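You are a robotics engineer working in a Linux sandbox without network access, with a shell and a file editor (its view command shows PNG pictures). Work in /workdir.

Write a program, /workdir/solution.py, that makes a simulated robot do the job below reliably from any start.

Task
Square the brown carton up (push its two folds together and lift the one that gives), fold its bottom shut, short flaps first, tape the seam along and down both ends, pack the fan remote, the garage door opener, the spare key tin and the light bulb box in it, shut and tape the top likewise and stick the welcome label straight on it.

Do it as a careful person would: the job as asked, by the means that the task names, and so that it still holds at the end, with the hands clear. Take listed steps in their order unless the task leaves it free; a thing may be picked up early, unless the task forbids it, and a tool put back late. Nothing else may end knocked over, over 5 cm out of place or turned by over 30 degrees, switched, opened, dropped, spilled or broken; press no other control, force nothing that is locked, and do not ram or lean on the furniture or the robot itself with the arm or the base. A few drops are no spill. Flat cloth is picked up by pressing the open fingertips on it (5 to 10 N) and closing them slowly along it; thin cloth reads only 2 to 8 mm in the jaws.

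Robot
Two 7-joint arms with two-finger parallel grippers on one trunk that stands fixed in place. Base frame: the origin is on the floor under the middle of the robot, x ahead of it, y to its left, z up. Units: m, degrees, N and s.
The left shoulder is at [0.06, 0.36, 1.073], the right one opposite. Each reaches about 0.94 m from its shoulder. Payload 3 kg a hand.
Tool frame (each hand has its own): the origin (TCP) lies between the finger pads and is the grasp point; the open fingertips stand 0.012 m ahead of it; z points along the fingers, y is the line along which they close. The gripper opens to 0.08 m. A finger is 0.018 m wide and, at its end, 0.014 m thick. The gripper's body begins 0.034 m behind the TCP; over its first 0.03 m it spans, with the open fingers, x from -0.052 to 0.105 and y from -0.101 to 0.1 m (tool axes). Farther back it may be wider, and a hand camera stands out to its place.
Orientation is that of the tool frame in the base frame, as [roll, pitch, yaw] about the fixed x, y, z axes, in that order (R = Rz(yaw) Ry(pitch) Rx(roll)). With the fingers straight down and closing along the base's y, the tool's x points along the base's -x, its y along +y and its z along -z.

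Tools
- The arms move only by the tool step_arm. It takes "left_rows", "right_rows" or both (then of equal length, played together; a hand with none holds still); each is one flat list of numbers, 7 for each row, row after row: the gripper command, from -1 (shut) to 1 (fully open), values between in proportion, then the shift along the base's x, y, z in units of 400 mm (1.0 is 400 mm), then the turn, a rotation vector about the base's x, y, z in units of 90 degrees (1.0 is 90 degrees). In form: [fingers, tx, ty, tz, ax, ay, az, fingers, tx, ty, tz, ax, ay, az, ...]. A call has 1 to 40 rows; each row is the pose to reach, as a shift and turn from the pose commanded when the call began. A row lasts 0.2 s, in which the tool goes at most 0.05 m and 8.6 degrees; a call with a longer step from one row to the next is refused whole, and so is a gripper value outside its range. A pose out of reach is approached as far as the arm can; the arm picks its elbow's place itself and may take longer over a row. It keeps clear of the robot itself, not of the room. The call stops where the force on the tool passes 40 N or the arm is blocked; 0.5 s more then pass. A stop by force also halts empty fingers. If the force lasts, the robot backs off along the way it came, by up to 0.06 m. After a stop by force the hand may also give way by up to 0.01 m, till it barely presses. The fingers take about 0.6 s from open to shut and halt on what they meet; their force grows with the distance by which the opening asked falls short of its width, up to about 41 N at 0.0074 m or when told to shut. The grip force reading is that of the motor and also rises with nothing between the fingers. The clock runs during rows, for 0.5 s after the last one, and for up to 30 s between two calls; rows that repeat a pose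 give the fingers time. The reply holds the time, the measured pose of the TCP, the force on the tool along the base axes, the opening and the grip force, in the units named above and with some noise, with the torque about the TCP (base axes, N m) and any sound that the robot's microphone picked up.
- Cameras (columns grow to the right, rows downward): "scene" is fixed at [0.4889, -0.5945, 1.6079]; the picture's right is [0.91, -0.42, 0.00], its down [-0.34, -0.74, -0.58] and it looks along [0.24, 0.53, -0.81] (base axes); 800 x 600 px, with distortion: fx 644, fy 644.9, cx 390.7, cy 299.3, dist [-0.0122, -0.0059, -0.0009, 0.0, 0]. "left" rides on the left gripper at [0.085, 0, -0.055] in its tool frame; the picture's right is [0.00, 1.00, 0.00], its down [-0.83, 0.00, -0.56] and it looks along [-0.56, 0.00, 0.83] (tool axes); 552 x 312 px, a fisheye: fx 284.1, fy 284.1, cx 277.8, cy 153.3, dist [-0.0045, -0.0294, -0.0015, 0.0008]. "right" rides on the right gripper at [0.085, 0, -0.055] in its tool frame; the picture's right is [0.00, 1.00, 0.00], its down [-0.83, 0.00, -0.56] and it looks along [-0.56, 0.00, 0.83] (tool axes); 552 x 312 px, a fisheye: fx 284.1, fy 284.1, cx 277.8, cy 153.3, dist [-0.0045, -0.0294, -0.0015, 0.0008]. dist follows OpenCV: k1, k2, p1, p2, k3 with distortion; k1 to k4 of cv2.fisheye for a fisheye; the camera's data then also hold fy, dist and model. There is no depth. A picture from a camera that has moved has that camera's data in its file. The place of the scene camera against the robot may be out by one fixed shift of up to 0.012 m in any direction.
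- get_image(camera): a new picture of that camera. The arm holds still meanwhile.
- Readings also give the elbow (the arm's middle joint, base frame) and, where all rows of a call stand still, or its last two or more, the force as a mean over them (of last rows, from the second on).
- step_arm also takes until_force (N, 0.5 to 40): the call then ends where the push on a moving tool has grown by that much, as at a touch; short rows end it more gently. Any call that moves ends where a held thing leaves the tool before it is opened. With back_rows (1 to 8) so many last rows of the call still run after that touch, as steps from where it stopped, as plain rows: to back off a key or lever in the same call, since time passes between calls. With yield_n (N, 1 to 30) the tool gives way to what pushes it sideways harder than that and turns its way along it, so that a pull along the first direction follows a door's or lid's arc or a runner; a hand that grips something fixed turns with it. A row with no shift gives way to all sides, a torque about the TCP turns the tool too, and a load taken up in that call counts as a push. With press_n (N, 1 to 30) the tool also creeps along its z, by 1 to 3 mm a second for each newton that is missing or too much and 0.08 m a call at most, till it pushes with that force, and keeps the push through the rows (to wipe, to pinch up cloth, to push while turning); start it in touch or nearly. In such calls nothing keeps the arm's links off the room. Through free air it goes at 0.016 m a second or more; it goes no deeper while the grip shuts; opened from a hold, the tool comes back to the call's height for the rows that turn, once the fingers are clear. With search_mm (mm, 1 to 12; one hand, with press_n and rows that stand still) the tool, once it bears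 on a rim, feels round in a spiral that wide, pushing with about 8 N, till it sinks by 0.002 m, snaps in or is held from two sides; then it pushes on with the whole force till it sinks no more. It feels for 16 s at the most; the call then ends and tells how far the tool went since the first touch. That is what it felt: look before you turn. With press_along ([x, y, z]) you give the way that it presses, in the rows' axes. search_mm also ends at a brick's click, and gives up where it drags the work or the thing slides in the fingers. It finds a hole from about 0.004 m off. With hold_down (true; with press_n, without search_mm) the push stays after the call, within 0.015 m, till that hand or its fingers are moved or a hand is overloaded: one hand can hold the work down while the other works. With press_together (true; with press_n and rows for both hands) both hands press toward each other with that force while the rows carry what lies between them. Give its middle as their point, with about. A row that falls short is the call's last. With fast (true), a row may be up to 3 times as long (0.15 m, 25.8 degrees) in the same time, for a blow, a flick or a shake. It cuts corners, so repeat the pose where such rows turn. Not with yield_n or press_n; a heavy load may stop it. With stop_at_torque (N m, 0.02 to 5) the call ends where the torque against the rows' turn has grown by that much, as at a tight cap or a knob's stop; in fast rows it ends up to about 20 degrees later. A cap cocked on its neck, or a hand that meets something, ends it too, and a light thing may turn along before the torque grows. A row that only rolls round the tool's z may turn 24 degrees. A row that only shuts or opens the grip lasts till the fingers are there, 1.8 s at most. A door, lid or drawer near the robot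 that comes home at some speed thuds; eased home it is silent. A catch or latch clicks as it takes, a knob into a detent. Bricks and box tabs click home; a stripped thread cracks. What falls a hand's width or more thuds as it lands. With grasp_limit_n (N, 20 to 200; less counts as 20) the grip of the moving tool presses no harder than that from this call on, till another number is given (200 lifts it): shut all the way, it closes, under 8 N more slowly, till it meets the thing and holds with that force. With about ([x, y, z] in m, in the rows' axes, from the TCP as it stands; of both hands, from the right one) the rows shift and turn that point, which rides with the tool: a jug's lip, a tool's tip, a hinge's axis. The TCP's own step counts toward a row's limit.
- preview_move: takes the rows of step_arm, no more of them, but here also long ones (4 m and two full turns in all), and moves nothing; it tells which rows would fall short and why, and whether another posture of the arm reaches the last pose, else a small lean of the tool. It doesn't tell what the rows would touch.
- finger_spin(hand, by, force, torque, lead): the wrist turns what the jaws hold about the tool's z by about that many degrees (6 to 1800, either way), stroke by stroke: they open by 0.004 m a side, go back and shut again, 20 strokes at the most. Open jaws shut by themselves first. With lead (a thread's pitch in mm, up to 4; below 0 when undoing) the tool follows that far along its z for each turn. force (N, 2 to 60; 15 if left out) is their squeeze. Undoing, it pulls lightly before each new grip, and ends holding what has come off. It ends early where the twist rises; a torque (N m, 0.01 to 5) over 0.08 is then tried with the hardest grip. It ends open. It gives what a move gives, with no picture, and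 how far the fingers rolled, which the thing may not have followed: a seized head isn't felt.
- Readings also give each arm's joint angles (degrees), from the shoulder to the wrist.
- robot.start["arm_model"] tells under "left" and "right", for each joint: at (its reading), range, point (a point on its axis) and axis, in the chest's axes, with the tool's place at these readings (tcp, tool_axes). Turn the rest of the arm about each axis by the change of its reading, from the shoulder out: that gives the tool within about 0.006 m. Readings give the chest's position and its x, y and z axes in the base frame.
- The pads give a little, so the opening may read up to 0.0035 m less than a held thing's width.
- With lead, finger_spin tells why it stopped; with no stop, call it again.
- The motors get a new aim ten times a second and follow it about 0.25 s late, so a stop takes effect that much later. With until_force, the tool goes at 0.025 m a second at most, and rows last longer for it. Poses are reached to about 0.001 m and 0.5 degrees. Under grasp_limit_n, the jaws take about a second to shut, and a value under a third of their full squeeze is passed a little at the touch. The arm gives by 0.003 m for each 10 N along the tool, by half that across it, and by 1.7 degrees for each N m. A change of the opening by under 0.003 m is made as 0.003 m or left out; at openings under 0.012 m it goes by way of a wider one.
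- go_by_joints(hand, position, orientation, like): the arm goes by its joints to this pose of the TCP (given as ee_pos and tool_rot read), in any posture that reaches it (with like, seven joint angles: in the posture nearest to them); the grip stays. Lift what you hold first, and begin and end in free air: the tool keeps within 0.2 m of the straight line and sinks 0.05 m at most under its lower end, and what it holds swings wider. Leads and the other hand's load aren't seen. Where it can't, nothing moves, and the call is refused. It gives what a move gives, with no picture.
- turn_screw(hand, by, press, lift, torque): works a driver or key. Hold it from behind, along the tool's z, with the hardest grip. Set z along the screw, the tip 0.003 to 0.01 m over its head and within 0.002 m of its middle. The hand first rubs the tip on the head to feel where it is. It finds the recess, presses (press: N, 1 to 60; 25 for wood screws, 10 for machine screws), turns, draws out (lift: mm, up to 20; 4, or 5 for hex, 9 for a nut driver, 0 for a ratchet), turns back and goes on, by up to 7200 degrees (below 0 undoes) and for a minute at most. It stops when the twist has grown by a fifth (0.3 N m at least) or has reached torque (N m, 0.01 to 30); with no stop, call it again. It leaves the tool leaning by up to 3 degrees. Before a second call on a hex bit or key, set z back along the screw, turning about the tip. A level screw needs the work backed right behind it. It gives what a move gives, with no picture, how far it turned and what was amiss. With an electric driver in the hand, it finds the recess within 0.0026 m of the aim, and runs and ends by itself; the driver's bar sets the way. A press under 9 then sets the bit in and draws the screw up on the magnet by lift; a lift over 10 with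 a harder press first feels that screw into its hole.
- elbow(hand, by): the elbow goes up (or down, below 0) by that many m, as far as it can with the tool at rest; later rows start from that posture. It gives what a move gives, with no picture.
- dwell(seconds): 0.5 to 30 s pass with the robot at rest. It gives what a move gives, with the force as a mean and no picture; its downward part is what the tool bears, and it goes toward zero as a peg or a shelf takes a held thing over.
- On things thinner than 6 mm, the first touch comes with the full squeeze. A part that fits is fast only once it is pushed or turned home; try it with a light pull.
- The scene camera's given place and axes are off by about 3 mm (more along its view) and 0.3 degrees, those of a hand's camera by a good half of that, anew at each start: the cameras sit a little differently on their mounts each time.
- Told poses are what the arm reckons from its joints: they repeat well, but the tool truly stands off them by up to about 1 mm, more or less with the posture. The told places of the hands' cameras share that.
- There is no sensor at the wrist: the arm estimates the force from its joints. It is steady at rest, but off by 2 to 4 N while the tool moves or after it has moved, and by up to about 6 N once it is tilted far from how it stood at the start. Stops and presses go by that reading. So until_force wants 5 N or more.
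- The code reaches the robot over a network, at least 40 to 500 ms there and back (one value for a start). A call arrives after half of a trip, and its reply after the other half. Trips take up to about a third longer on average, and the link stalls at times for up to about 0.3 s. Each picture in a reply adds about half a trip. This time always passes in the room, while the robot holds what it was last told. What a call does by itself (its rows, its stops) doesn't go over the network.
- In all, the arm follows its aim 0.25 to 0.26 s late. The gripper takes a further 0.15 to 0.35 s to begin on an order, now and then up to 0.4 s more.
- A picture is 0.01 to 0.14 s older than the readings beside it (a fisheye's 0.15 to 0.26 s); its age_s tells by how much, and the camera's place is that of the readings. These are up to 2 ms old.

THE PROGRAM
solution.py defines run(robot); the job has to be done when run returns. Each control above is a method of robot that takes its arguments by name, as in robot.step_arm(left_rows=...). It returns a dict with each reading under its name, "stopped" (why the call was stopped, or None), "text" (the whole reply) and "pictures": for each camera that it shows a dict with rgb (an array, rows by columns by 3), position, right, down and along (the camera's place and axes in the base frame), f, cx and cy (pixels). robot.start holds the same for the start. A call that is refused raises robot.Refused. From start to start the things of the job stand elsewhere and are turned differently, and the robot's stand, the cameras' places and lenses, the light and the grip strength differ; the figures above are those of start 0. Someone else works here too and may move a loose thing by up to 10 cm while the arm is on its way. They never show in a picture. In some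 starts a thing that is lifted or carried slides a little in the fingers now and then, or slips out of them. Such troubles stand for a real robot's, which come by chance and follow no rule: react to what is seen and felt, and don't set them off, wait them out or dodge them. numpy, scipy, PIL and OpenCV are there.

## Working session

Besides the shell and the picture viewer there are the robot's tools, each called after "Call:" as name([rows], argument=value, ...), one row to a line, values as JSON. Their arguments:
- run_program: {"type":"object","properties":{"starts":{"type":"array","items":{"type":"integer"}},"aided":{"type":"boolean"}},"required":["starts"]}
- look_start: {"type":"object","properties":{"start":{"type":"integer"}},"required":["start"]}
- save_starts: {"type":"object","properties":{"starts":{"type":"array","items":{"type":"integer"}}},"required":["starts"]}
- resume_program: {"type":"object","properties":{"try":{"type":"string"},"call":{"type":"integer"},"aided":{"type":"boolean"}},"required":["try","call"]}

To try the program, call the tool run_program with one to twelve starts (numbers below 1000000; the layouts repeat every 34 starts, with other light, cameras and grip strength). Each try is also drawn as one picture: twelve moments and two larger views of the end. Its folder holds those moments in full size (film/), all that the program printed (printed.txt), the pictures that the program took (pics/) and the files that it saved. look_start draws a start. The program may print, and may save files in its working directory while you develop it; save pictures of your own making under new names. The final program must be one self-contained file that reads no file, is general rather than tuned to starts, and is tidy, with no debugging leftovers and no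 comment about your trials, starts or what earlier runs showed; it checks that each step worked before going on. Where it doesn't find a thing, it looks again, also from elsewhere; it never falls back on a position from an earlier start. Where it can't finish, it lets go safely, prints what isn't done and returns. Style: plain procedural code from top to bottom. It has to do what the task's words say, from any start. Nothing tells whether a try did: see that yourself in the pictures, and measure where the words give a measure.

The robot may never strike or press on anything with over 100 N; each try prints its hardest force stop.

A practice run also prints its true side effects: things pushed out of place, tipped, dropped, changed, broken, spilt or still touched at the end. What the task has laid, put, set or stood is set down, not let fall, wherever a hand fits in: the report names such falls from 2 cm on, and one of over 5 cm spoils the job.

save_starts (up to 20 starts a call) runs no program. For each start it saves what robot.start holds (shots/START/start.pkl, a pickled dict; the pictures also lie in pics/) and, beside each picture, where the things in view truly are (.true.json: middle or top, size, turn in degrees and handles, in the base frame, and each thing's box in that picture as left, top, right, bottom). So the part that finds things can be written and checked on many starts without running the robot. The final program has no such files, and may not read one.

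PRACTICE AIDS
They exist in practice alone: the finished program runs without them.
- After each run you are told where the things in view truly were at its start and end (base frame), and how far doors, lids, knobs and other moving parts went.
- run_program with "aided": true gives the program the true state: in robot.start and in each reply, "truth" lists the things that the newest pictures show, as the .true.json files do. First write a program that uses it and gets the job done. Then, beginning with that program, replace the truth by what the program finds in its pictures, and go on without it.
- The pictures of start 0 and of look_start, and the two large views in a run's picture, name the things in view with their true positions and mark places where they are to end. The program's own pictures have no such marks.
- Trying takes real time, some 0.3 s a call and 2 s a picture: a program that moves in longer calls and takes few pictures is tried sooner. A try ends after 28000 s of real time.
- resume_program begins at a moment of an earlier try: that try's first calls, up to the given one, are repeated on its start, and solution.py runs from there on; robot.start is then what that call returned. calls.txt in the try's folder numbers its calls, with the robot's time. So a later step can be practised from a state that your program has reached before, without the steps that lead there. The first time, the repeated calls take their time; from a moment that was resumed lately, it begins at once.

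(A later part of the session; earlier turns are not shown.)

```bash
cd /workdir/w; cat p1_base.py p2_vision.py
```

```text
"""Square, tape, pack, shut and label a carton with two arms."""
import itertools
import math
from collections import namedtuple
from types import SimpleNamespace

import cv2
import numpy as np
from scipy.linalg import block_diag
from scipy.optimize import least_squares
from scipy.spatial.transform import Rotation

# ---------------------------------------------------------------- geometry

X, Y, UP = np.eye(3)
HANDS = ("left", "right")
TABLE = 0.74
TIP = 0.012                     # fingertips ahead of the TCP

S = SimpleNamespace()           # the robot, its last reading and what is known of the scene


class Failed(Exception):
    """A step could not be done."""


def need(condition, trouble):
    if not condition:
        raise Failed(trouble)


def vec(*v):
    return np.array(v, float)


def unit(v):
    return np.asarray(v, float) / np.linalg.norm(v)


def sin(degrees):
    return np.sin(np.radians(degrees))


def cos(degrees):
    return np.cos(np.radians(degrees))


def wrap(degrees, period=360):
    return (degrees + period / 2) % period - period / 2


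def rot(axis, degrees):
    return Rotation.from_rotvec(unit(axis) * math.radians(degrees)).as_matrix()


def angle_between(R1, R2):
    return math.degrees(Rotation.from_matrix(R1 @ R2.T).magnitude())


def heading(yaw):
    return vec(cos(yaw), sin(yaw), 0)


def yaw_of(v):
    return math.degrees(math.atan2(v[1], v[0]))


def left_of(v):
    return np.cross(UP, v)


def at_height(p, z):
    return vec(p[0], p[1], z)


def frame(z, x):
    """Tool orientation with the fingers along z and the camera toward x."""
    z = unit(z)
    x = unit(x - z * (x @ z))
    return np.column_stack([x, np.cross(z, x), z])


def lean(toward, degrees):
    """Straight down, swung by so many degrees toward a level direction."""
    return -UP * cos(degrees) + toward * sin(degrees)


DOWN = frame(-UP, -X)


# ---------------------------------------------------------------- motion

def pose(hand):
    R = Rotation.from_euler("xyz", S.reading[hand + "_tool_rot"], degrees=True).as_matrix()
    return vec(*S.reading[hand + "_ee_pos"]), R


def force(hand):
    return vec(*S.reading[hand + "_force"])


def width(hand):
    return S.reading[hand + "_grip_width"]


def note(reading):
    S.reading = reading
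    S.heard += " ".join(line for line in reading["text"].splitlines() if line.startswith("heard"))


def rows_through(ways, step, turn):
    """Cut the hands' waypoints (place, orientation, opening; None keeps it) into rows played together."""
    rows = {hand: [] for hand in ways}
    last = {hand: (*S.aim[hand], S.opening[hand]) for hand in ways}
    for i in range(max(len(way) for way in ways.values())):
        legs, count = {}, 1
        for hand, way in ways.items():
            given = (*way[min(i, len(way) - 1)], None, None)
            p, R, opening = (old if new is None else new for old, new in zip(last[hand], given))
            shift, swing = p - last[hand][0], Rotation.from_matrix(R @ last[hand][1].T).as_rotvec()
            legs[hand] = shift, swing, opening
            count = max(count, np.linalg.norm(shift) / step, math.degrees(np.linalg.norm(swing)) / turn)
        count = math.ceil(count - 1e-6)
        for hand, (shift, swing, opening) in legs.items():
            p, R, _ = last[hand]
            rows[hand] += [(p + shift * k / count, Rotation.from_rotvec(swing * k / count).as_matrix() @ R, opening)
                           for k in range(1, count + 1)]
            last[hand] = rows[hand][-1]
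    return rows


def move(left=None, right=None, step=0.04, turn=8.0, hold=0, touch=(), may_stop=False, **options):
    """Take the hands through their waypoints. A stop or falling short fails, or with may_stop gives False.

    The hands named in touch end pressing on something, so their aim stays beyond where they stand.
    """
    ways = {hand: way for hand, way in zip(HANDS, (left, right)) if way}
    rows = {hand: r + r[-1:] * hold for hand, r in rows_through(ways, step, turn).items()}
    first, total = 0, len(next(iter(rows.values())))
    while first < total:
        end = min(total, first + 40)
        for hand in ways:
            end = next((k for k in range(first, end) if angle_between(rows[hand][k][1], S.aim[hand][1]) > 165), end)
        for hand in ways:
            p0, R0 = S.aim[hand]
            options[hand + "_rows"] = [
                float(v) for p, R, opening in rows[hand][first:end]
                for v in (min(1, opening / 0.04 - 1), *(p - p0) / 0.4,
                          *Rotation.from_matrix(R @ R0.T).as_rotvec() / (math.pi / 2))]
        note(S.robot.step_arm(**options))
        arrived = not S.reading["stopped"]
        for hand in ways:
            p, R, S.opening[hand] = rows[hand][end - 1]
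            here = pose(hand)
            if "press_n" in options:
                p = here[0]
            if np.linalg.norm(here[0] - p) > 0.025 or angle_between(here[1], R) > 7:
                arrived = False
            S.aim[hand] = (p, R) if arrived and hand in touch else here
        for hand in [hand for hand in S.taken if width(hand) < 0.012]:
            raise Failed(f"the {S.taken.pop(hand)[0]} has slipped out of the fingers")
        if not arrived:
            need(may_stop, f"a move of the {' and the '.join(ways)} hand ended early ({S.reading['stopped'] or 'out of reach'})")
            return False
        first = end
    return True


def go(hand, *waypoints, touch=False, **options):
    return move(**{hand: waypoints}, touch=(hand,) if touch else (), **options)


def shift(hand, by, **options):
    return go(hand, (S.aim[hand][0] + by,), **options)


def jaws(hand, opening, **options):
    return go(hand, (None, None, opening), **options)


def swing(hand, p, R, like):
    """Go by the joints into the posture nearest to like, or else straight."""
    yaw = yaw_of(R[:, 0])
    M = rot(UP, -yaw) @ R
    angles = [yaw_of((M[1, 1], -M[1, 2])), yaw_of((M[0, 0], -M[2, 0])), yaw]
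    try:
        note(S.robot.go_by_joints(hand=hand, position=p.tolist(), orientation=angles, like=[float(q) for q in like]))
        S.aim[hand] = pose(hand)
    except S.robot.Refused:
        go(hand, (p, R), may_stop=True)


def wait(seconds):
    note(S.robot.dwell(seconds=seconds))


def begin(robot):
    S.robot, S.heard, S.taken = robot, "", {}
    note(robot.start)
    S.aim = {hand: pose(hand) for hand in HANDS}
    S.opening = {hand: width(hand) for hand in HANDS}


# ---------------------------------------------------------------- cameras

CAMERA_PLACE = vec(0.085, 0, -0.055)
CAMERA_AXES = np.column_stack([Y, unit([-0.827, 0, -0.562]), unit([-0.562, 0, 0.827])])


def viewpoint(eye, target, up):
    """Tool pose that puts the hand's camera at eye, looking at target, the picture's top toward up."""
    along = unit(target - eye)
    down = unit(along * (up @ along) - up)
    R = np.column_stack([np.cross(down, along), down, along]) @ CAMERA_AXES.T
    return eye - R @ CAMERA_PLACE, R


def picture(camera):
    return S.robot.get_image(camera=camera)["pictures"][camera]


def remounted(view, offset):
    """A view with its camera shifted (mm) and turned (degrees) along and about its own axes."""
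    axes = np.column_stack([view["right"], view["down"], view["along"]])
    right, down, along = (axes @ Rotation.from_rotvec(offset[3:], degrees=True).as_matrix()).T
    return {**view, "position": view["position"] + axes @ offset[:3] / 1000, "right": right, "down": down, "along": along}


def project(view, points):
    """Pixels of points in the base frame; far outside the picture where the camera can't see them."""
    d = np.asarray(points, float) - view["position"]
    x, y, z = d @ view["right"], d @ view["down"], d @ view["along"]
    k = view["dist"]
    if view["model"] == "fisheye":
        r = np.maximum(np.hypot(x, y), 1e-9)
        t = np.arctan2(r, z)
        scale = t * np.polyval([*k[::-1], 1], t * t) / r
        u, v, unseen = x * scale, y * scale, t > 1.15
    else:
        a, b = x / np.maximum(z, 1e-6), y / np.maximum(z, 1e-6)
        r2 = np.minimum(a * a + b * b, 1.2)
        scale = np.polyval([k[4], k[1], k[0], 1], r2)
        u = a * scale + 2 * k[2] * a * b + k[3] * (r2 + 2 * a * a)
        v = b * scale + 2 * k[3] * a * b + k[2] * (r2 + 2 * b * b)
        unseen = r2 >= 1.2
    pixels = np.stack([view["cx"] + view["f"] * u, view["cy"] + view["fy"] * v], -1) - 0.5
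    return np.where(np.asarray(unseen)[..., None], -1000.0, pixels)
# ---------------------------------------------------------------- colours

# Ranges of log brightness, log red/green and log green/blue, all relative to the table's grey.
TINTS = {
    "grey": ((-0.55, 1.5), (-0.11, 0.11), (-0.12, 0.14)),
    "black": ((-4.0, -0.62), (-0.35, 0.14), (-0.45, 0.14)),
    "slate": ((-0.6, 0.6), (-0.2, -0.02), (-0.3, -0.05)),
    "blue": ((-1.2, 0.3), (-1.2, -0.12), (-1.2, -0.24)),
    "card": ((-2.0, 0.4), (0.105, 0.33), (0.19, 0.55)),
    "tape": ((-1.4, 0.4), (0.24, 0.62), (0.5, 1.1)),
    "red": ((-1.2, 0.5), (0.55, 3.0), (-0.35, 0.35)),
    "yellow": ((-0.8, 0.8), (-0.02, 0.33), (0.55, 3.0)),
}


def grid(*axes):
    return np.stack(np.meshgrid(*axes, indexing="ij"), -1)


def read(view, image, points):
    """An image's values where a view shows these points (rows by columns of them); NaN where it doesn't."""
    pixels = project(view, points).astype(np.float32)
    return cv2.remap(image, pixels[..., 0], pixels[..., 1], cv2.INTER_LINEAR, borderValue=(np.nan,) * 3)


def develop(view):
    """Add to a picture its colours relative to the table, and how well each pixel has each tint."""
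    rgb = cv2.GaussianBlur(view["rgb"].astype(np.float32), (0, 0), 0.7) + 3
    if view["model"] == "fisheye":
        row, column = (np.indices(rgb.shape[:2]) - vec(view["cy"], view["cx"])[:, None, None]) / view["f"]
        fingers = (row > 0.22 + np.maximum(0, abs(column) - 0.48) * 0.7) & (abs(column) > 0.27 + np.maximum(0, row - 0.45))
        rgb[fingers | (np.hypot(row, column) > 0.97)] = np.nan
    table = np.log(read(view, rgb, grid(np.arange(0.5, 0.85, 0.008), np.arange(-0.9, 0.25, 0.008), [TABLE])[:, :, 0]))
    logs = np.log(rgb) - np.median(table[(np.ptp(table, axis=-1) < 0.22) & (table.max(-1) > math.log(60))], 0)
    plain = ((np.ptp(logs, axis=-1) < 0.15) & (logs.max(-1) > -0.4)).astype(np.float32)[..., None]
    light = cv2.GaussianBlur(np.dstack([np.nan_to_num(logs) * plain, plain]), (0, 0), 25)
    logs -= light[..., :3] / (light[..., 3:] + 0.05)
    view["colour"] = np.exp(logs)
    r, g, b = logs.transpose(2, 0, 1)
    r = np.where(rgb[..., 0] > 248, np.maximum(r, g + np.minimum(0.2, 0.55 * (g - b))), r)    # red is the first to burn out
    view["bright"] = np.clip(g, -0.2, 0.4)
    for name, ranges in TINTS.items():
        view[name] = np.min([np.clip(np.minimum(value - low, high - value) / soft + 0.5, 0, 1) for value, (low, high), soft
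                             in zip((np.maximum(np.maximum(r, g), b), r - g, g - b), ranges, (0.12, 0.04, 0.05))], 0)
    return view


def tinted(view, tints):
    return np.max([view[tint] for tint in tints.split()], 0)


# ---------------------------------------------------------------- matching shapes

def match(view, looks, near, radius):
    """The likeliest few places of a thing, from above: each as its score, x, y and yaw."""
    def square(centre, half):
        span = np.arange(-half, half + 1) * looks.cell
        return grid(centre[0] + span, centre[1] + span, [looks.height])[:, :, 0]

    half = math.ceil(looks.extent / looks.cell)
    kernel, places = square((0, 0), half), square(near, half + round(radius / looks.cell))
    maps = [np.nan_to_num(read(view, tinted(view, tints), places)) for tints, _, _ in looks.patches]
    peaks, distinct = [], []
    for yaw in range(0, 360, 6):
        masks = [test(kernel @ heading(yaw), kernel @ heading(yaw + 90)).astype(np.float32) for _, _, test in looks.patches]
        score = sum(cv2.matchTemplate(tint, mask * weight / mask.sum(), cv2.TM_CCORR)
                    for tint, mask, (_, weight, _) in zip(maps, masks, looks.patches))
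        i, j = np.unravel_index(score.argmax(), score.shape)
        peaks.append((score[i, j], *places[i + half, j + half, :2], yaw))
    for peak in sorted(peaks, reverse=True):
        if all(abs(wrap(peak[3] - other[3], 180)) > 15 or math.dist(peak[1:3], other[1:3]) > 0.015 for other in distinct):
            distinct.append(peak)
    return distinct[:4]


def oblong(length, breadth, along=0.0, across=0.0):
    return lambda u, v: (abs(u - along) < length / 2) & (abs(v - across) < breadth / 2)


def border(length, breadth, gap, thickness):
    return without(*(oblong(length + 2 * d, breadth + 2 * d) for d in (gap + thickness, gap)))


def dots(radius, alongs, across=0.0):
    return lambda u, v: np.min([np.hypot(u - along, v - across) for along in alongs], 0) < radius


def without(whole, part):
    return lambda u, v: whole(u, v) & ~part(u, v)


def outline(parts):
    """Points on the outline of convex plane parts, as blends of all their corners, and its outward normals there."""
    corners = np.vstack(parts).astype(np.float32)
    starts = np.cumsum([0, *map(len, parts)])
    hulls = [a + cv2.convexHull(corners[a:b], returnPoints=False)[:, 0] for a, b in zip(starts, starts[1:])]
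    blends, normals = [], []
    for hull in hulls:
        ring = np.append(hull, hull[0])
        way = np.cumsum([0, *np.linalg.norm(np.diff(corners[ring], axis=0), axis=1)])
        count = max(12, round(way[-1] / 3))
        for k in np.interp((np.arange(count) + 0.5) / count * way[-1], way, range(len(ring))):
            (i, j), share = ring[int(k):int(k) + 2], k % 1
            side = corners[j] - corners[i]
            normal = unit(side)[::-1] * (1, -1)
            outside = (corners[i] + side * share + normal * 2).tolist()
            if all(cv2.pointPolygonTest(corners[other], outside, False) < 0 for other in hulls):
                blends.append(np.bincount((i, j), (1 - share, share), len(corners)))
                normals.append(normal)
    return np.array(blends), np.array(normals)


def edges(view, tints, lines, offsets):
    """The offset at which each line across an outline leaves the tints (or NaN), and whether the line is in view."""
    profile = read(view, tinted(view, tints), lines)
    steps = np.nan_to_num(cv2.filter2D(profile, -1, np.float32([[1] * 6 + [0] + [-1] * 6]) / 6))[:, 6:-6]
    nearest = (steps * (1 - 0.3 * abs(offsets[6:-6]) / offsets[-7])).argmax(1)
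    window = nearest[:, None] + np.arange(2, 11)
    slope = np.take_along_axis((np.gradient(read(view, view["colour"], lines), axis=1) ** 2).sum(-1), window, 1) ** 2 + 1e-12
    edge = (slope * offsets[window]).sum(1) / slope.sum(1)
    return np.where(steps.max(1) > 0.45, edge, np.nan), np.isfinite(profile).all(1)


def fit_outline(view, tints, shape, guess, reaches=(8, 4, 3)):
    """Adjust a shape's parameters till its outline follows the edge of the tints in a view.

    shape gives the corners of its convex parts; reaches are the ranges, in pixels, of the searches for the edge.
    Returns the parameters and the share of the outline that lies on an edge.
    """
    values = vec(*guess)
    axes = frame(np.vstack(shape(*values)).mean(0) - view["position"], view["right"]) / (view["f"], view["f"], 1)

    def seen(parameters):
        rays = [(part - view["position"]) @ np.linalg.inv(axes).T for part in shape(*parameters)]
        return [ray[:, :2] / np.maximum(ray[:, 2:], 0.03) for ray in rays]

    for reach in reaches:
        corners, (blends, normals) = np.vstack(seen(values)), outline(seen(values))
        offsets = np.arange(-reach - 3, reach + 3.1, 0.5)
        lines = (blends @ corners)[:, None] + normals[:, None] * offsets[:, None]
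        edge, in_view = edges(view, tints, view["position"] + lines @ axes.T[:2] + axes[:, 2], offsets)
        found = np.isfinite(edge)
        if found.sum() < 12:
            return values, 0.0
        moves = np.stack([np.vstack(seen(values + step)) - corners for step in np.eye(len(values)) * 1e-4], -1) / 1e-4
        effect = np.einsum("si,sc,cip->sp", normals[found], blends[found], moves, optimize=True)
        effect = np.column_stack([effect, np.ones(len(effect))])        # the last unknown is how far blur swells the outline
        damping, misses = block_diag(0.02 * np.einsum("cip,ciq->pq", moves, moves), 0.05 * len(effect)), edge[found]
        for scale in np.geomspace(reach, reach / 4, 8):
            weighted = effect.T / (1 + (misses / scale) ** 2)
            change = np.linalg.solve(weighted @ effect + damping, weighted @ edge[found])
            misses = edge[found] - effect @ change
        values = values + change[:-1]
    return values, (abs(misses) < 1.6).sum() / max(in_view.sum(), 0.7 * len(in_view))


def placed(x, y, yaw, *parts):
    return [vec(x, y, 0) + np.reshape(part, (-1, 3)) @ rot(UP, yaw).T for part in parts]


def cuboid(length, breadth, low, high, along=0.0, across=0.0):
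    return grid((along - length / 2, along + length / 2), (across - breadth / 2, across + breadth / 2), (low, high))


def disc(radius, height, along, across):
    return [vec(along, across, height) + heading(yaw) * radius for yaw in range(0, 360, 15)]


# ---------------------------------------------------------------- things on the table

FLAT, GUN, LABEL = "flat carton", "tape gun", "welcome label"
TIN, OPENER, REMOTE, BULB = "spare key tin", "garage door opener", "fan remote", "light bulb box"
SIZES = {TIN: vec(0.080, 0.050, 0.024), OPENER: vec(0.070, 0.045, 0.020),
         REMOTE: vec(0.105, 0.040, 0.020), BULB: vec(0.085, 0.038, 0.038)}
LABEL_HEIGHT, LABEL_LENGTH, LABEL_BREADTH = 0.815, 0.114, 0.076


REMOTE_BUTTONS, OPENER_BUTTONS = (-0.018, 0.002, 0.022, 0.042), (-0.015, 0.015)

# To find a thing: patches (tints, weight, region) at a height, within an extent, on cells of some size.
# To place it exactly: parts whose outline is the edge of some tints.
Looks = namedtuple("Looks", "patches height extent cell tints parts")
LOOKS = {
    TIN: Looks([("red", 0.6, border(0.066, 0.034, 0, 0.007)), ("grey", 0.5, oblong(0.06, 0.028)),
                ("red", -0.5, oblong(0.06, 0.028))], 0.764, 0.05, 0.003,
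               "grey", [cuboid(0.064, 0.03, 0.764, 0.764)]),
    OPENER: Looks([("black", 0.7, without(oblong(0.068, 0.043), dots(0.014, OPENER_BUTTONS))),
                   ("black", -0.5, border(0.07, 0.045, 0.006, 0.012)), ("black", -0.7, dots(0.008, OPENER_BUTTONS)),
                   ("grey", 0.3, dots(0.008, OPENER_BUTTONS))], 0.76, 0.07, 0.003,
                  "grey slate", [disc(0.011, 0.761, along, 0) for along in OPENER_BUTTONS]),
    REMOTE: Looks([("slate", 1.0, dots(0.004, REMOTE_BUTTONS, 0.003)),
                   ("slate black", -1.0, without(oblong(0.1, 0.036), dots(0.008, REMOTE_BUTTONS, 0.003))),
                   ("bright", 0.5, oblong(0.1, 0.036)), ("bright", -0.5, border(0.105, 0.04, 0, 0.008))], 0.761, 0.068, 0.002,
                  "slate", [disc(0.0057, 0.761, along, 0.003) for along in REMOTE_BUTTONS]),
    BULB: Looks([("yellow", 1.15, oblong(0.085, 0.04)), ("yellow", -0.7, border(0.085, 0.04, 0.008, 0.012))], 0.762, 0.075, 0.003,
                "yellow", [cuboid(0.085, 0.038, TABLE, 0.778)]),
    LABEL: Looks([("grey", 0.4, oblong(0.096, 0.076, -0.009)), ("blue", 0.5, oblong(0.016, 0.07, 0.048)),
                  ("black slate card tape", 0.4, without(oblong(0.1, 0.112, 0.028), oblong(0.116, 0.082)))], 0.816, 0.1, 0.003,
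                 "grey", [cuboid(0.096, LABEL_BREADTH, 0.816, 0.816, -0.0095)]),
    GUN: Looks([("red", 0.5, oblong(0.13, 0.02, -0.087, -0.0175)), ("red", 0.5, dots(0.03, [0.038], 0.0095))], 0.785, 0.16, 0.004,
               "red", [cuboid(0.13, 0.021, 0.754, 0.784, -0.088, -0.0175), disc(0.037, 0.795, 0.036, 0.0095)]),
    FLAT: Looks([("card", 1.0, oblong(0.38, 0.26)), ("card", -1.0, border(0.38, 0.26, 0.005, 0.02))], 0.75, 0.27, 0.006,
                "card", [cuboid(0.375, 0.263, 0.743, 0.751)]),
}


def locate(view, name, near, radius, raised=0.0):
    """A thing's middle and direction, if a view shows it within a radius of a place and raised so far off the table."""
    looks, finds = LOOKS[name], []
    view = {**view, "position": view["position"] - UP * raised}
    for score, *place in match(view, looks, near, radius):
        (x, y, yaw), quality = fit_outline(view, looks.tints, lambda *at: placed(*at, *looks.parts), place, (5, 3, 3))
        finds.append((score * min(1, quality / 0.8), vec(x, y, 0), heading(yaw)))
    sure, centre, along = max(finds, key=lambda find: find[0])
    dbg('   locate', name, 'sure %.2f' % sure, centre[:2], round(yaw_of(along), 1), err(name, centre, along))
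    if sure < 0.6:
        return None
    if name == FLAT:
        slots = [centre - along * 0.03 * way + left_of(along) * np.r_[-0.12:-0.06:0.005, 0.06:0.12:0.005][:, None] for way in (1, -1)]
        darkness = [np.nanmean(read(view, view["colour"], slot[:, None] + along * np.arange(-0.008, 0.009, 0.001)[:, None] + UP * 0.751).min(1))
                    for slot in slots]
        along = along if darkness[0] < darkness[1] else -along
    return centre, along


def share(views, tints, points):
    """How much of these points have the tints, in the view that shows it best."""
    return max(np.nan_to_num(read(view, tinted(view, tints), np.reshape(points, (1, -1, 3)))).mean() for view in views)


# ---------------------------------------------------------------- the carton once it is opened

HALF_LENGTH, HALF_WIDTH = 0.11375, 0.0835
FLAP = 0.082
BOTTOM_RIM, TOP_RIM = 0.922, 0.843      # height of the long flaps' creases, with that face up


# How far the left and the right long flap are bent at each stage of shutting a face.
STAGES = {"open": (0, 0), "short flaps in": (0, 0), "half creased": (40, 0), "creased": (40, 40), "shut": (90, 90)}


def box_shape(rim, stage):
    """The standing carton by its place and skew, with its flaps as they are at a stage of shutting it."""
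    parts = [cuboid(2 * HALF_LENGTH, 2 * HALF_WIDTH - 0.01, TABLE, rim), cuboid(2 * HALF_LENGTH - 0.01, 2 * HALF_WIDTH, TABLE, rim)]
    for side, fold in zip((1, -1), STAGES[stage]):
        parts.append(cuboid(0.216, 0.0035, 0, FLAP) @ rot(X, side * fold).T + (0, side * 0.0815, rim))
        if stage == "open":
            parts.append(cuboid(0.0035, 0.152, rim, rim + FLAP - 0.003, side * 0.112))
    parts[:2] = [np.vstack(parts[:2])]
    return lambda x, y, yaw, skew: placed(x, y, yaw, *(part + part[..., 1:2] * X * sin(skew) for part in parts))


def tube_shape(slant):
    """The carton lying on its side, by the middle of the wall that it lies on and the others' lean beyond a slant."""
    tube = cuboid(2 * HALF_LENGTH, 0.263, 0, 2 * HALF_WIDTH)
    return lambda x, y, yaw, skew: placed(
        x, y, yaw, tube * (1, 1, cos(slant + skew)) + tube[..., 2:] * X * sin(slant + skew) + UP * TABLE)


def upended_shape(x, y, yaw, skew):
    """The carton with its bottom shut, standing on one end."""
    box = cuboid(0.184, 2 * HALF_WIDTH, TABLE, TABLE + 2 * HALF_LENGTH)
    return placed(x, y, yaw, box + box[..., 1:2] * UP * sin(skew))


def locate_carton(views, shapes, centre, along):
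    """Which of the shapes the carton has, with its middle, direction and skew; the search spreads out from a guess."""
    for dx, dy in sorted(itertools.product((0, -0.055, 0.055, -0.11, 0.11), repeat=2), key=np.linalg.norm):
        guess, finds = (centre[0] + dx, centre[1] + dy, yaw_of(along), 0), []
        for number, shape in enumerate(shapes):
            best = max((fit_outline(view, "card tape", shape, guess, (24, 16, 10, 5)) for view in views), key=lambda fit: fit[1])[0]
            values, qualities = map(np.array, zip(*(fit_outline(view, "card tape", shape, best) for view in views)))
            finds.append((qualities.mean() * (np.ptp(values[:, :2], axis=0).max() < 0.02), number, *values.mean(0)))
        quality, number, x, y, yaw, skew = max(finds); dbg('   carton', np.round([find[0] for find in finds], 2))
        if quality > 0.63:
            return number, vec(x, y, 0), heading(yaw), skew
```

```bash
cd /workdir/w; sed -n 1,340p p3_carton.py
```

```text
# ---------------------------------------------------------------- hands

SHOULDER = {"left": vec(0.06, 0.36, 1.073), "right": vec(0.06, -0.36, 1.073)}
SIDE = {"left": 1, "right": -1}
UPRIGHT_POSTURE = (25, 5, 5, 120, 0, 60)
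POINTING_POSTURE = (60, 35, 10, 110, -112, 85, -45)


def wrist_for(hand, p, camera):
    """The last joint's angle with the fingers down at p and the camera toward the given direction."""
    return wrap(SIDE[hand] * (yaw_of(camera) - 180 - yaw_of(p - SHOULDER[hand])) + 45) - 45


def upright(hand, p, R):
    """The usual posture for a roughly downward hand."""
    return *UPRIGHT_POSTURE, wrist_for(hand, p, R[:, 0])


def stretch(hand, p, R):
    """How far a pose takes the wrist from the shoulder."""
    return np.linalg.norm(p - R[:, 2] * 0.23 - SHOULDER[hand])


def way_to(hand, p, R, height):
    """Waypoints for a roughly downward hand to a pose, over the given height, the wrist turning its free way."""
    p0, R0 = S.aim[hand]
    high = max(height, min(p0[2], p[2]))
    a, b = at_height(p0, max(high, p0[2])), at_height(p, max(high, p[2]))
    twist = SIDE[hand] * (wrist_for(hand, b, R[:, 0]) - wrist_for(hand, a, R0[:, 0]))
    twist += yaw_of(b - SHOULDER[hand]) - yaw_of(a - SHOULDER[hand])
    middle = [((a + b) / 2, rot(UP, twist / 2) @ R0)] if abs(twist) > 120 and R0[2, 2] < -0.7 else []
    return [(a, R0), *middle, (b, R), (p, R)]


def reach(hand, p, R, height=1.05, opening=None):
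    """Bring a roughly downward hand to a pose through free air."""
    way = way_to(hand, p, R, height)
    way[1] += (opening,)
    if not go(hand, *way, may_stop=True):
        shift(hand, UP * max(0.0, height - pose(hand)[0][2]))
        swing(hand, at_height(p, max(height, p[2])), R, upright(hand, p, R))
        go(hand, (p, R, opening))


def ease(hand, *waypoints):
    """Go where nothing should be in the way, slowly enough to stop if something is."""
    go(hand, *waypoints, until_force=14)


def grip(hand, name, breadth):
    """Shut the fingers on a thing of this breadth and lift it a little."""
    jaws(hand, 0); rb('grip', hand)
    need(abs(width(hand) - breadth) < 0.005, f"the {name} isn't in the fingers")
    S.taken[hand] = name, *S.aim[hand]
    shift(hand, UP * 0.025, step=0.01)


def set_down(hand, p, opening):
    """Lower what the hand holds to where the hand has the place p, or till it stands, and let go of it."""
    go(hand, (p,), until_force=9, may_stop=True)
    need(pose(hand)[0][2] < p[2] + 0.015, f"the {S.taken[hand][0]} can't be set down")
    del S.taken[hand]
    jaws(hand, opening); rb('set', hand)


def press(hand, newtons, along, *waypoints, hold=8, **options):
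    return go(hand, *(waypoints or [(None,)]), press_n=newtons, press_along=along.tolist(), hold=hold, **options)


def watch_pose(hand, centre):
    """Where a hand waits, with its camera on the carton."""
    eye = at_height(centre, 1.22) + vec(-0.19, 0.31 * SIDE[hand], 0)
    return viewpoint(eye, at_height(centre, 0.93), -UP)


def stand_back(centre, hands=HANDS):
    """Raise the hands to where they watch the carton, each in its upright posture."""
    ways = {}
    for hand in hands:
        p, R = watch_pose(hand, centre)
        ways[hand] = [*way_to(hand, p, R, 1.08)[:-1], (p, R, 0.08)]
    move(**ways, may_stop=True)
    for hand in hands:
        p, R = watch_pose(hand, centre)
        like = upright(hand, p, R)
        if np.abs(vec(*S.reading[hand + "_joint angles"]) - like).max() > 75 or np.linalg.norm(pose(hand)[0] - p) > 0.02:
            swing(hand, p, R, like)


def make_way_for(hand):
    """Draw the other hand back."""
    other = HANDS[hand == "left"]
    p = vec(0.42, 0.3 if other == "left" else -0.56, 1.12)
    if SIDE[other] * (p - S.aim[other][0])[1] > 0.1:
        reach(other, p, DOWN, opening=0.08)


def let_go():
    """Raise the hands, and put what one of them still holds back where it was taken."""
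    held, S.taken = S.taken, {}
    for hand in reversed(HANDS):
        if hand not in held:
            jaws(hand, min(0.08, width(hand) + 0.02), may_stop=True)
        go(hand, (at_height(S.aim[hand][0], max(1.14, S.aim[hand][0][2])),), step=0.02, may_stop=True)
    for hand, (_, p, R) in held.items():
        swing(hand, at_height(p, 1.05), R, upright(hand, p, R))
        go(hand, (p + UP * 0.06, R), may_stop=True)
        go(hand, (p, R), until_force=9, may_stop=True)
        jaws(hand, min(0.08, width(hand) + 0.02), may_stop=True)
        shift(hand, UP * 0.2, may_stop=True)


def tried(step, *arguments):
    """Do a step and tell whether it went through; if it didn't, let go."""
    try:
        step(*arguments)
        return True
    except Failed as trouble:
        print(f"Letting go, as {trouble}."); where(trouble)
        let_go()
        return False


def attempt(step, *arguments):
    """Do a step, and begin it afresh once or twice if it fails."""
    if not (tried(step, *arguments) or tried(step, *arguments)):
        step(*arguments)


# ---------------------------------------------------------------- looking

LOOKOUTS = [("left", vec(0.65, 0.08, TABLE)), ("right", vec(0.66, -0.42, TABLE)), ("left", vec(0.76, 0.17, TABLE)),
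            ("left", vec(0.72, -0.12, TABLE)), ("right", vec(0.6, -0.2, TABLE)), ("right", vec(0.66, -0.72, TABLE))]
# The hand, and its camera's height over the things, bearing from them and level distance.
CALIBRATION_VIEWS = [("left", 0.42, 160, 0.17), ("left", 0.28, 90, 0.17), ("left", 0.36, 270, 0.22),
                     ("right", 0.28, 270, 0.17), ("right", 0.42, 200, 0.26), ("right", 0.32, 190, 0.1)]


def look(hand):
    return develop(remounted(picture(hand), S.mounts[hand]))


def look_from(hand, eye, target, up, height=1.0):
    """A picture of a place from eye, or from as near to there as the hand reaches."""
    while stretch(hand, *viewpoint(eye, target, up)) > 0.77:
        eye = eye + unit(SHOULDER[hand] - eye) * 0.02
    reach(hand, *viewpoint(eye, target, up), height=height, opening=0.08)
    return look(hand)


def look_down(hand, target, height):
    """A picture of a place from that high above it, from the side of the hand's shoulder."""
    back = at_height(SHOULDER[hand] - target, 0)
    make_way_for(hand)
    return look_from(hand, target + unit(back) * max(0.4 * height, np.linalg.norm(back) - 0.58) + UP * height, target, back)


def search(*names):
    """Look over the table from one place after another till the things are found."""
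    missing = set(names)
    for hand, target in LOOKOUTS:
        view = look_down(hand, target, 0.44)
        for name in sorted(missing):
            place = locate(view, name, target, 0.26)
            if place:
                S.places[name] = place
                missing.remove(name)
        if not missing:
            return
    raise Failed(f"the {' and the '.join(sorted(missing))} can't be found")


def calibrate():
    """Find how each hand's camera really sits, from how the small things appear from several sides."""
    names = [LABEL, *SIZES]
    marks = np.array([at_height(S.places[name][0], LOOKS[name].height) for name in names])
    target, sightings = vec(min(marks[:, 0].mean(), 0.68), marks[:, 1].mean(), 0.76), []
    for hand, height, yaw, back in CALIBRATION_VIEWS:
        make_way_for(hand)
        view = look_from(hand, target + heading(yaw) * back + UP * height, target, heading(yaw))
        for k, name in enumerate(names):
            place = locate(view, name, marks[k], 0.02)
            if place:
                sightings.append((HANDS.index(hand), view, k, project(view, at_height(place[0], marks[k, 2]))))

    def misses(unknowns):
        mounts, points = unknowns[:12].reshape(2, 6), marks + unknowns[12:].reshape(-1, 2) @ (X, Y) / 1000
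        pixels = [project(remounted(view, mounts[h]), points[k]) - seen for h, view, k, seen in sightings]
        return np.concatenate([*pixels, *mounts / np.repeat((5, 0.45), 3), unknowns[12:] / 50])

    unknowns = least_squares(misses, np.zeros(12 + 2 * len(names)), loss="soft_l1", f_scale=0.7).x
    unknowns = least_squares(misses, unknowns, loss="cauchy").x
    S.mounts = dict(zip(HANDS, unknowns[:12].reshape(2, 6)))
    dbg('MOUNTS', *unknowns[:12].reshape(2, 6).round(2), len(sightings), np.percentile(abs(misses(unknowns)[:2 * len(sightings)]), [50, 90, 100]).round(2))
    for name, by in zip(names, unknowns[12:].reshape(-1, 2)):
        S.places[name] = S.places[name][0] + vec(*by, 0) / 1000, S.places[name][1]; dbg('    ', name, err(name, *S.places[name]))


def see(name, height=0.27):
    """Look at a thing from close by, following it if it isn't where it was, and give its middle and direction."""
    for _ in range(4):
        last = S.places[name][0]
        hand = "right" if name in (FLAT, GUN) or last[1] < -0.17 else "left"
        place = locate(look_down(hand, at_height(last, LOOKS[name].height), height), name, last, 0.14)
        if not place:
            search(name)
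            continue
        S.places[name] = place
        if np.linalg.norm(place[0] - last) < 0.05:
            return place
    raise Failed(f"the {name} can't be made out")


def see_carton(*shapes):
    """Find the opened carton with both hands' cameras, and tell which of the shapes it has."""
    for aside in (0 * X, X * 0.05, Y * 0.08, -Y * 0.08):
        stand_back(S.box[0] + aside)
        S.views = [look(hand) for hand in HANDS]
        found = locate_carton(S.views, shapes, *S.box)
        if found:
            number, *S.box, S.skew = found; boxerr()
            return number
    raise Failed("the carton isn't to be seen as it should be")


def see_face(rim):
    """Find the standing carton, and tell at which stage of being shut its upper face is."""
    return list(STAGES)[see_carton(*(box_shape(rim, stage) for stage in STAGES))]


def box_is_at(spot, yaw):
    return np.linalg.norm(S.box[0] - spot) < 0.015 and abs(wrap(yaw - yaw_of(S.box[1]))) < 5


# ---------------------------------------------------------------- tape gun

GUN_HEIGHT = 0.769
GUN_GRIP = (-0.04, -0.0175)     # on the handle, along and across the gun from its middle
ROLLER = vec(-0.1825, -0.0335, 0)   # in the tool frame
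ROLLER_RADIUS = 0.012
GUN_SPOTS = [vec(x, y, 0) for y in (-0.8, -0.77) for x in (0.66, 0.7, 0.63)]
GRIP_LEAN = rot(Y, -16)         # lets the handle's end bear on the hand, so that the heavy nose can't sag


def gun_grip(centre, nose):
    return at_height(centre, GUN_HEIGHT) + nose * GUN_GRIP[0] + left_of(nose) * GUN_GRIP[1], frame(-UP, -nose) @ GRIP_LEAN


def take_gun():
    """Grip the tape gun by its handle from above and lift it."""
    p, R = gun_grip(*S.places[GUN])
    reach("right", p + UP * 0.06, R, height=0.9, opening=0.06)
    ease("right", (p,))
    grip("right", GUN, 0.022); gg('taken', ('right',))
    S.gun_home = S.gun_home or S.places[GUN]


def put_gun(centre, nose):
    p, R = gun_grip(centre, nose)
    go("right", *way_to("right", p + UP * 0.04, R, 0.86), step=0.03); gg('put', ('right',))
    S.places[GUN] = centre, nose
    set_down("right", p, 0.06)
    shift("right", UP * 0.1)


def bring_gun(centre, nose):
    """See to it that the tape gun lies at a place."""
    for _ in range(7):
        here, along = see(GUN, 0.3)
        if np.linalg.norm(here - centre) < 0.02 and along @ nose > cos(10):
            return
        if tried(take_gun):
            tried(put_gun, centre, nose)
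    raise Failed("the tape gun won't lie where it is put")


def parking_place():
    """A free place for the tape gun, out of the way to the right."""
    view = look_down("right", at_height(GUN_SPOTS[0], TABLE), 0.4)
    footprint = grid(np.arange(-0.17, 0.17, 0.005), np.arange(-0.08, 0.08, 0.005), [TABLE + 0.01])
    return max(GUN_SPOTS, key=lambda spot: min(0.96, share([view], "grey red tape card", spot + footprint))), X


# ---------------------------------------------------------------- squaring

FLAT_SPOT = vec(0.60, -0.38, 0)
FOLD_SPOT = vec(0.60, -0.32, 0)
TAPE_SPOT = vec(0.612, -0.24, 0)
PACK_SPOT = vec(0.60, -0.40, 0)
SEAM_YAW = 9                    # for taping and packing: keeps the right arm within its reach at both ends


def slide_carton(p, R, centre, spot, turn):
    """Press both open fingertips on the carton from a pose just above it, slide its centre to a spot and turn it."""
    reach("right", p, R, height=p[2] + 0.12, opening=0.08)
    press("right", 10, -UP, hold=22)
    offset = S.aim["right"][0] - centre
    press("right", 10, -UP, *((spot + rot(UP, t) @ offset, rot(UP, 1.25 * t) @ R) for t in np.linspace(0, turn, 4)),
          hold=1, step=0.01, turn=4)
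    shift("right", UP * 0.08, step=0.015)


def fetch_flat():
    """See to it that the flat carton lies at its spot, its folds to the left and right."""
    for _ in range(9):
        centre, along = see(FLAT, 0.42)
        turn = wrap(-90 - yaw_of(along))
        if np.linalg.norm(centre - FLAT_SPOT) < 0.02 and abs(turn) < 5:
            return
        if tried(slide_carton, at_height(centre + along * 0.03, 0.775), frame(-UP, -left_of(along)), centre, FLAT_SPOT, turn):
            S.places[FLAT] = FLAT_SPOT, -Y
    raise Failed("the flat carton won't slide into place")


def square_up(start, level):
    """Push the folds together, lift the right one and take the walls well past square, as they spring back.

    The walls begin at the angle start. Lying flat, the fold gives most easily when it is pushed at the height
    of its crease; level is the offset from there.
    """
    centre, along = S.box
    fold, hinge = centre - along * 0.11, centre + along * 0.11

    def corner(angle):
        return at_height(hinge, 0.7435) + 0.16 * (along * cos(angle) + UP * sin(angle))

    def finger_at(tip, side, tilt):
        """The right hand, wide open, with its outer (1) or inner (-1) fingertip at a point."""
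        R = frame(lean(-along, tilt), -left_of(along))
        return tip - side * 0.039 * (along * cos(tilt) - UP * sin(tilt)) - R[:, 2] * TIP, R, 0.078

    def lifter(angle, gap=-0.01, up=0.0):
        return finger_at(corner(angle) + along * gap + UP * (up + np.interp(angle, [40, 80], [level - 0.0005, -0.003])),
                         1, np.interp(angle, [40, 80], [10, 6]))

    def presser(angle, tilt=-8, clear=0.0):
        return finger_at(corner(angle) - along * np.interp(angle, [100, 135], [0.086, 0.078]) + UP * (clear + 0.001), -1, tilt)

    def backstop(angle, gap=0.0, up=0.0):
        out = 0.011 + gap + max(0.0, 0.043 - 0.055 * cos(angle) / sin(angle))
```

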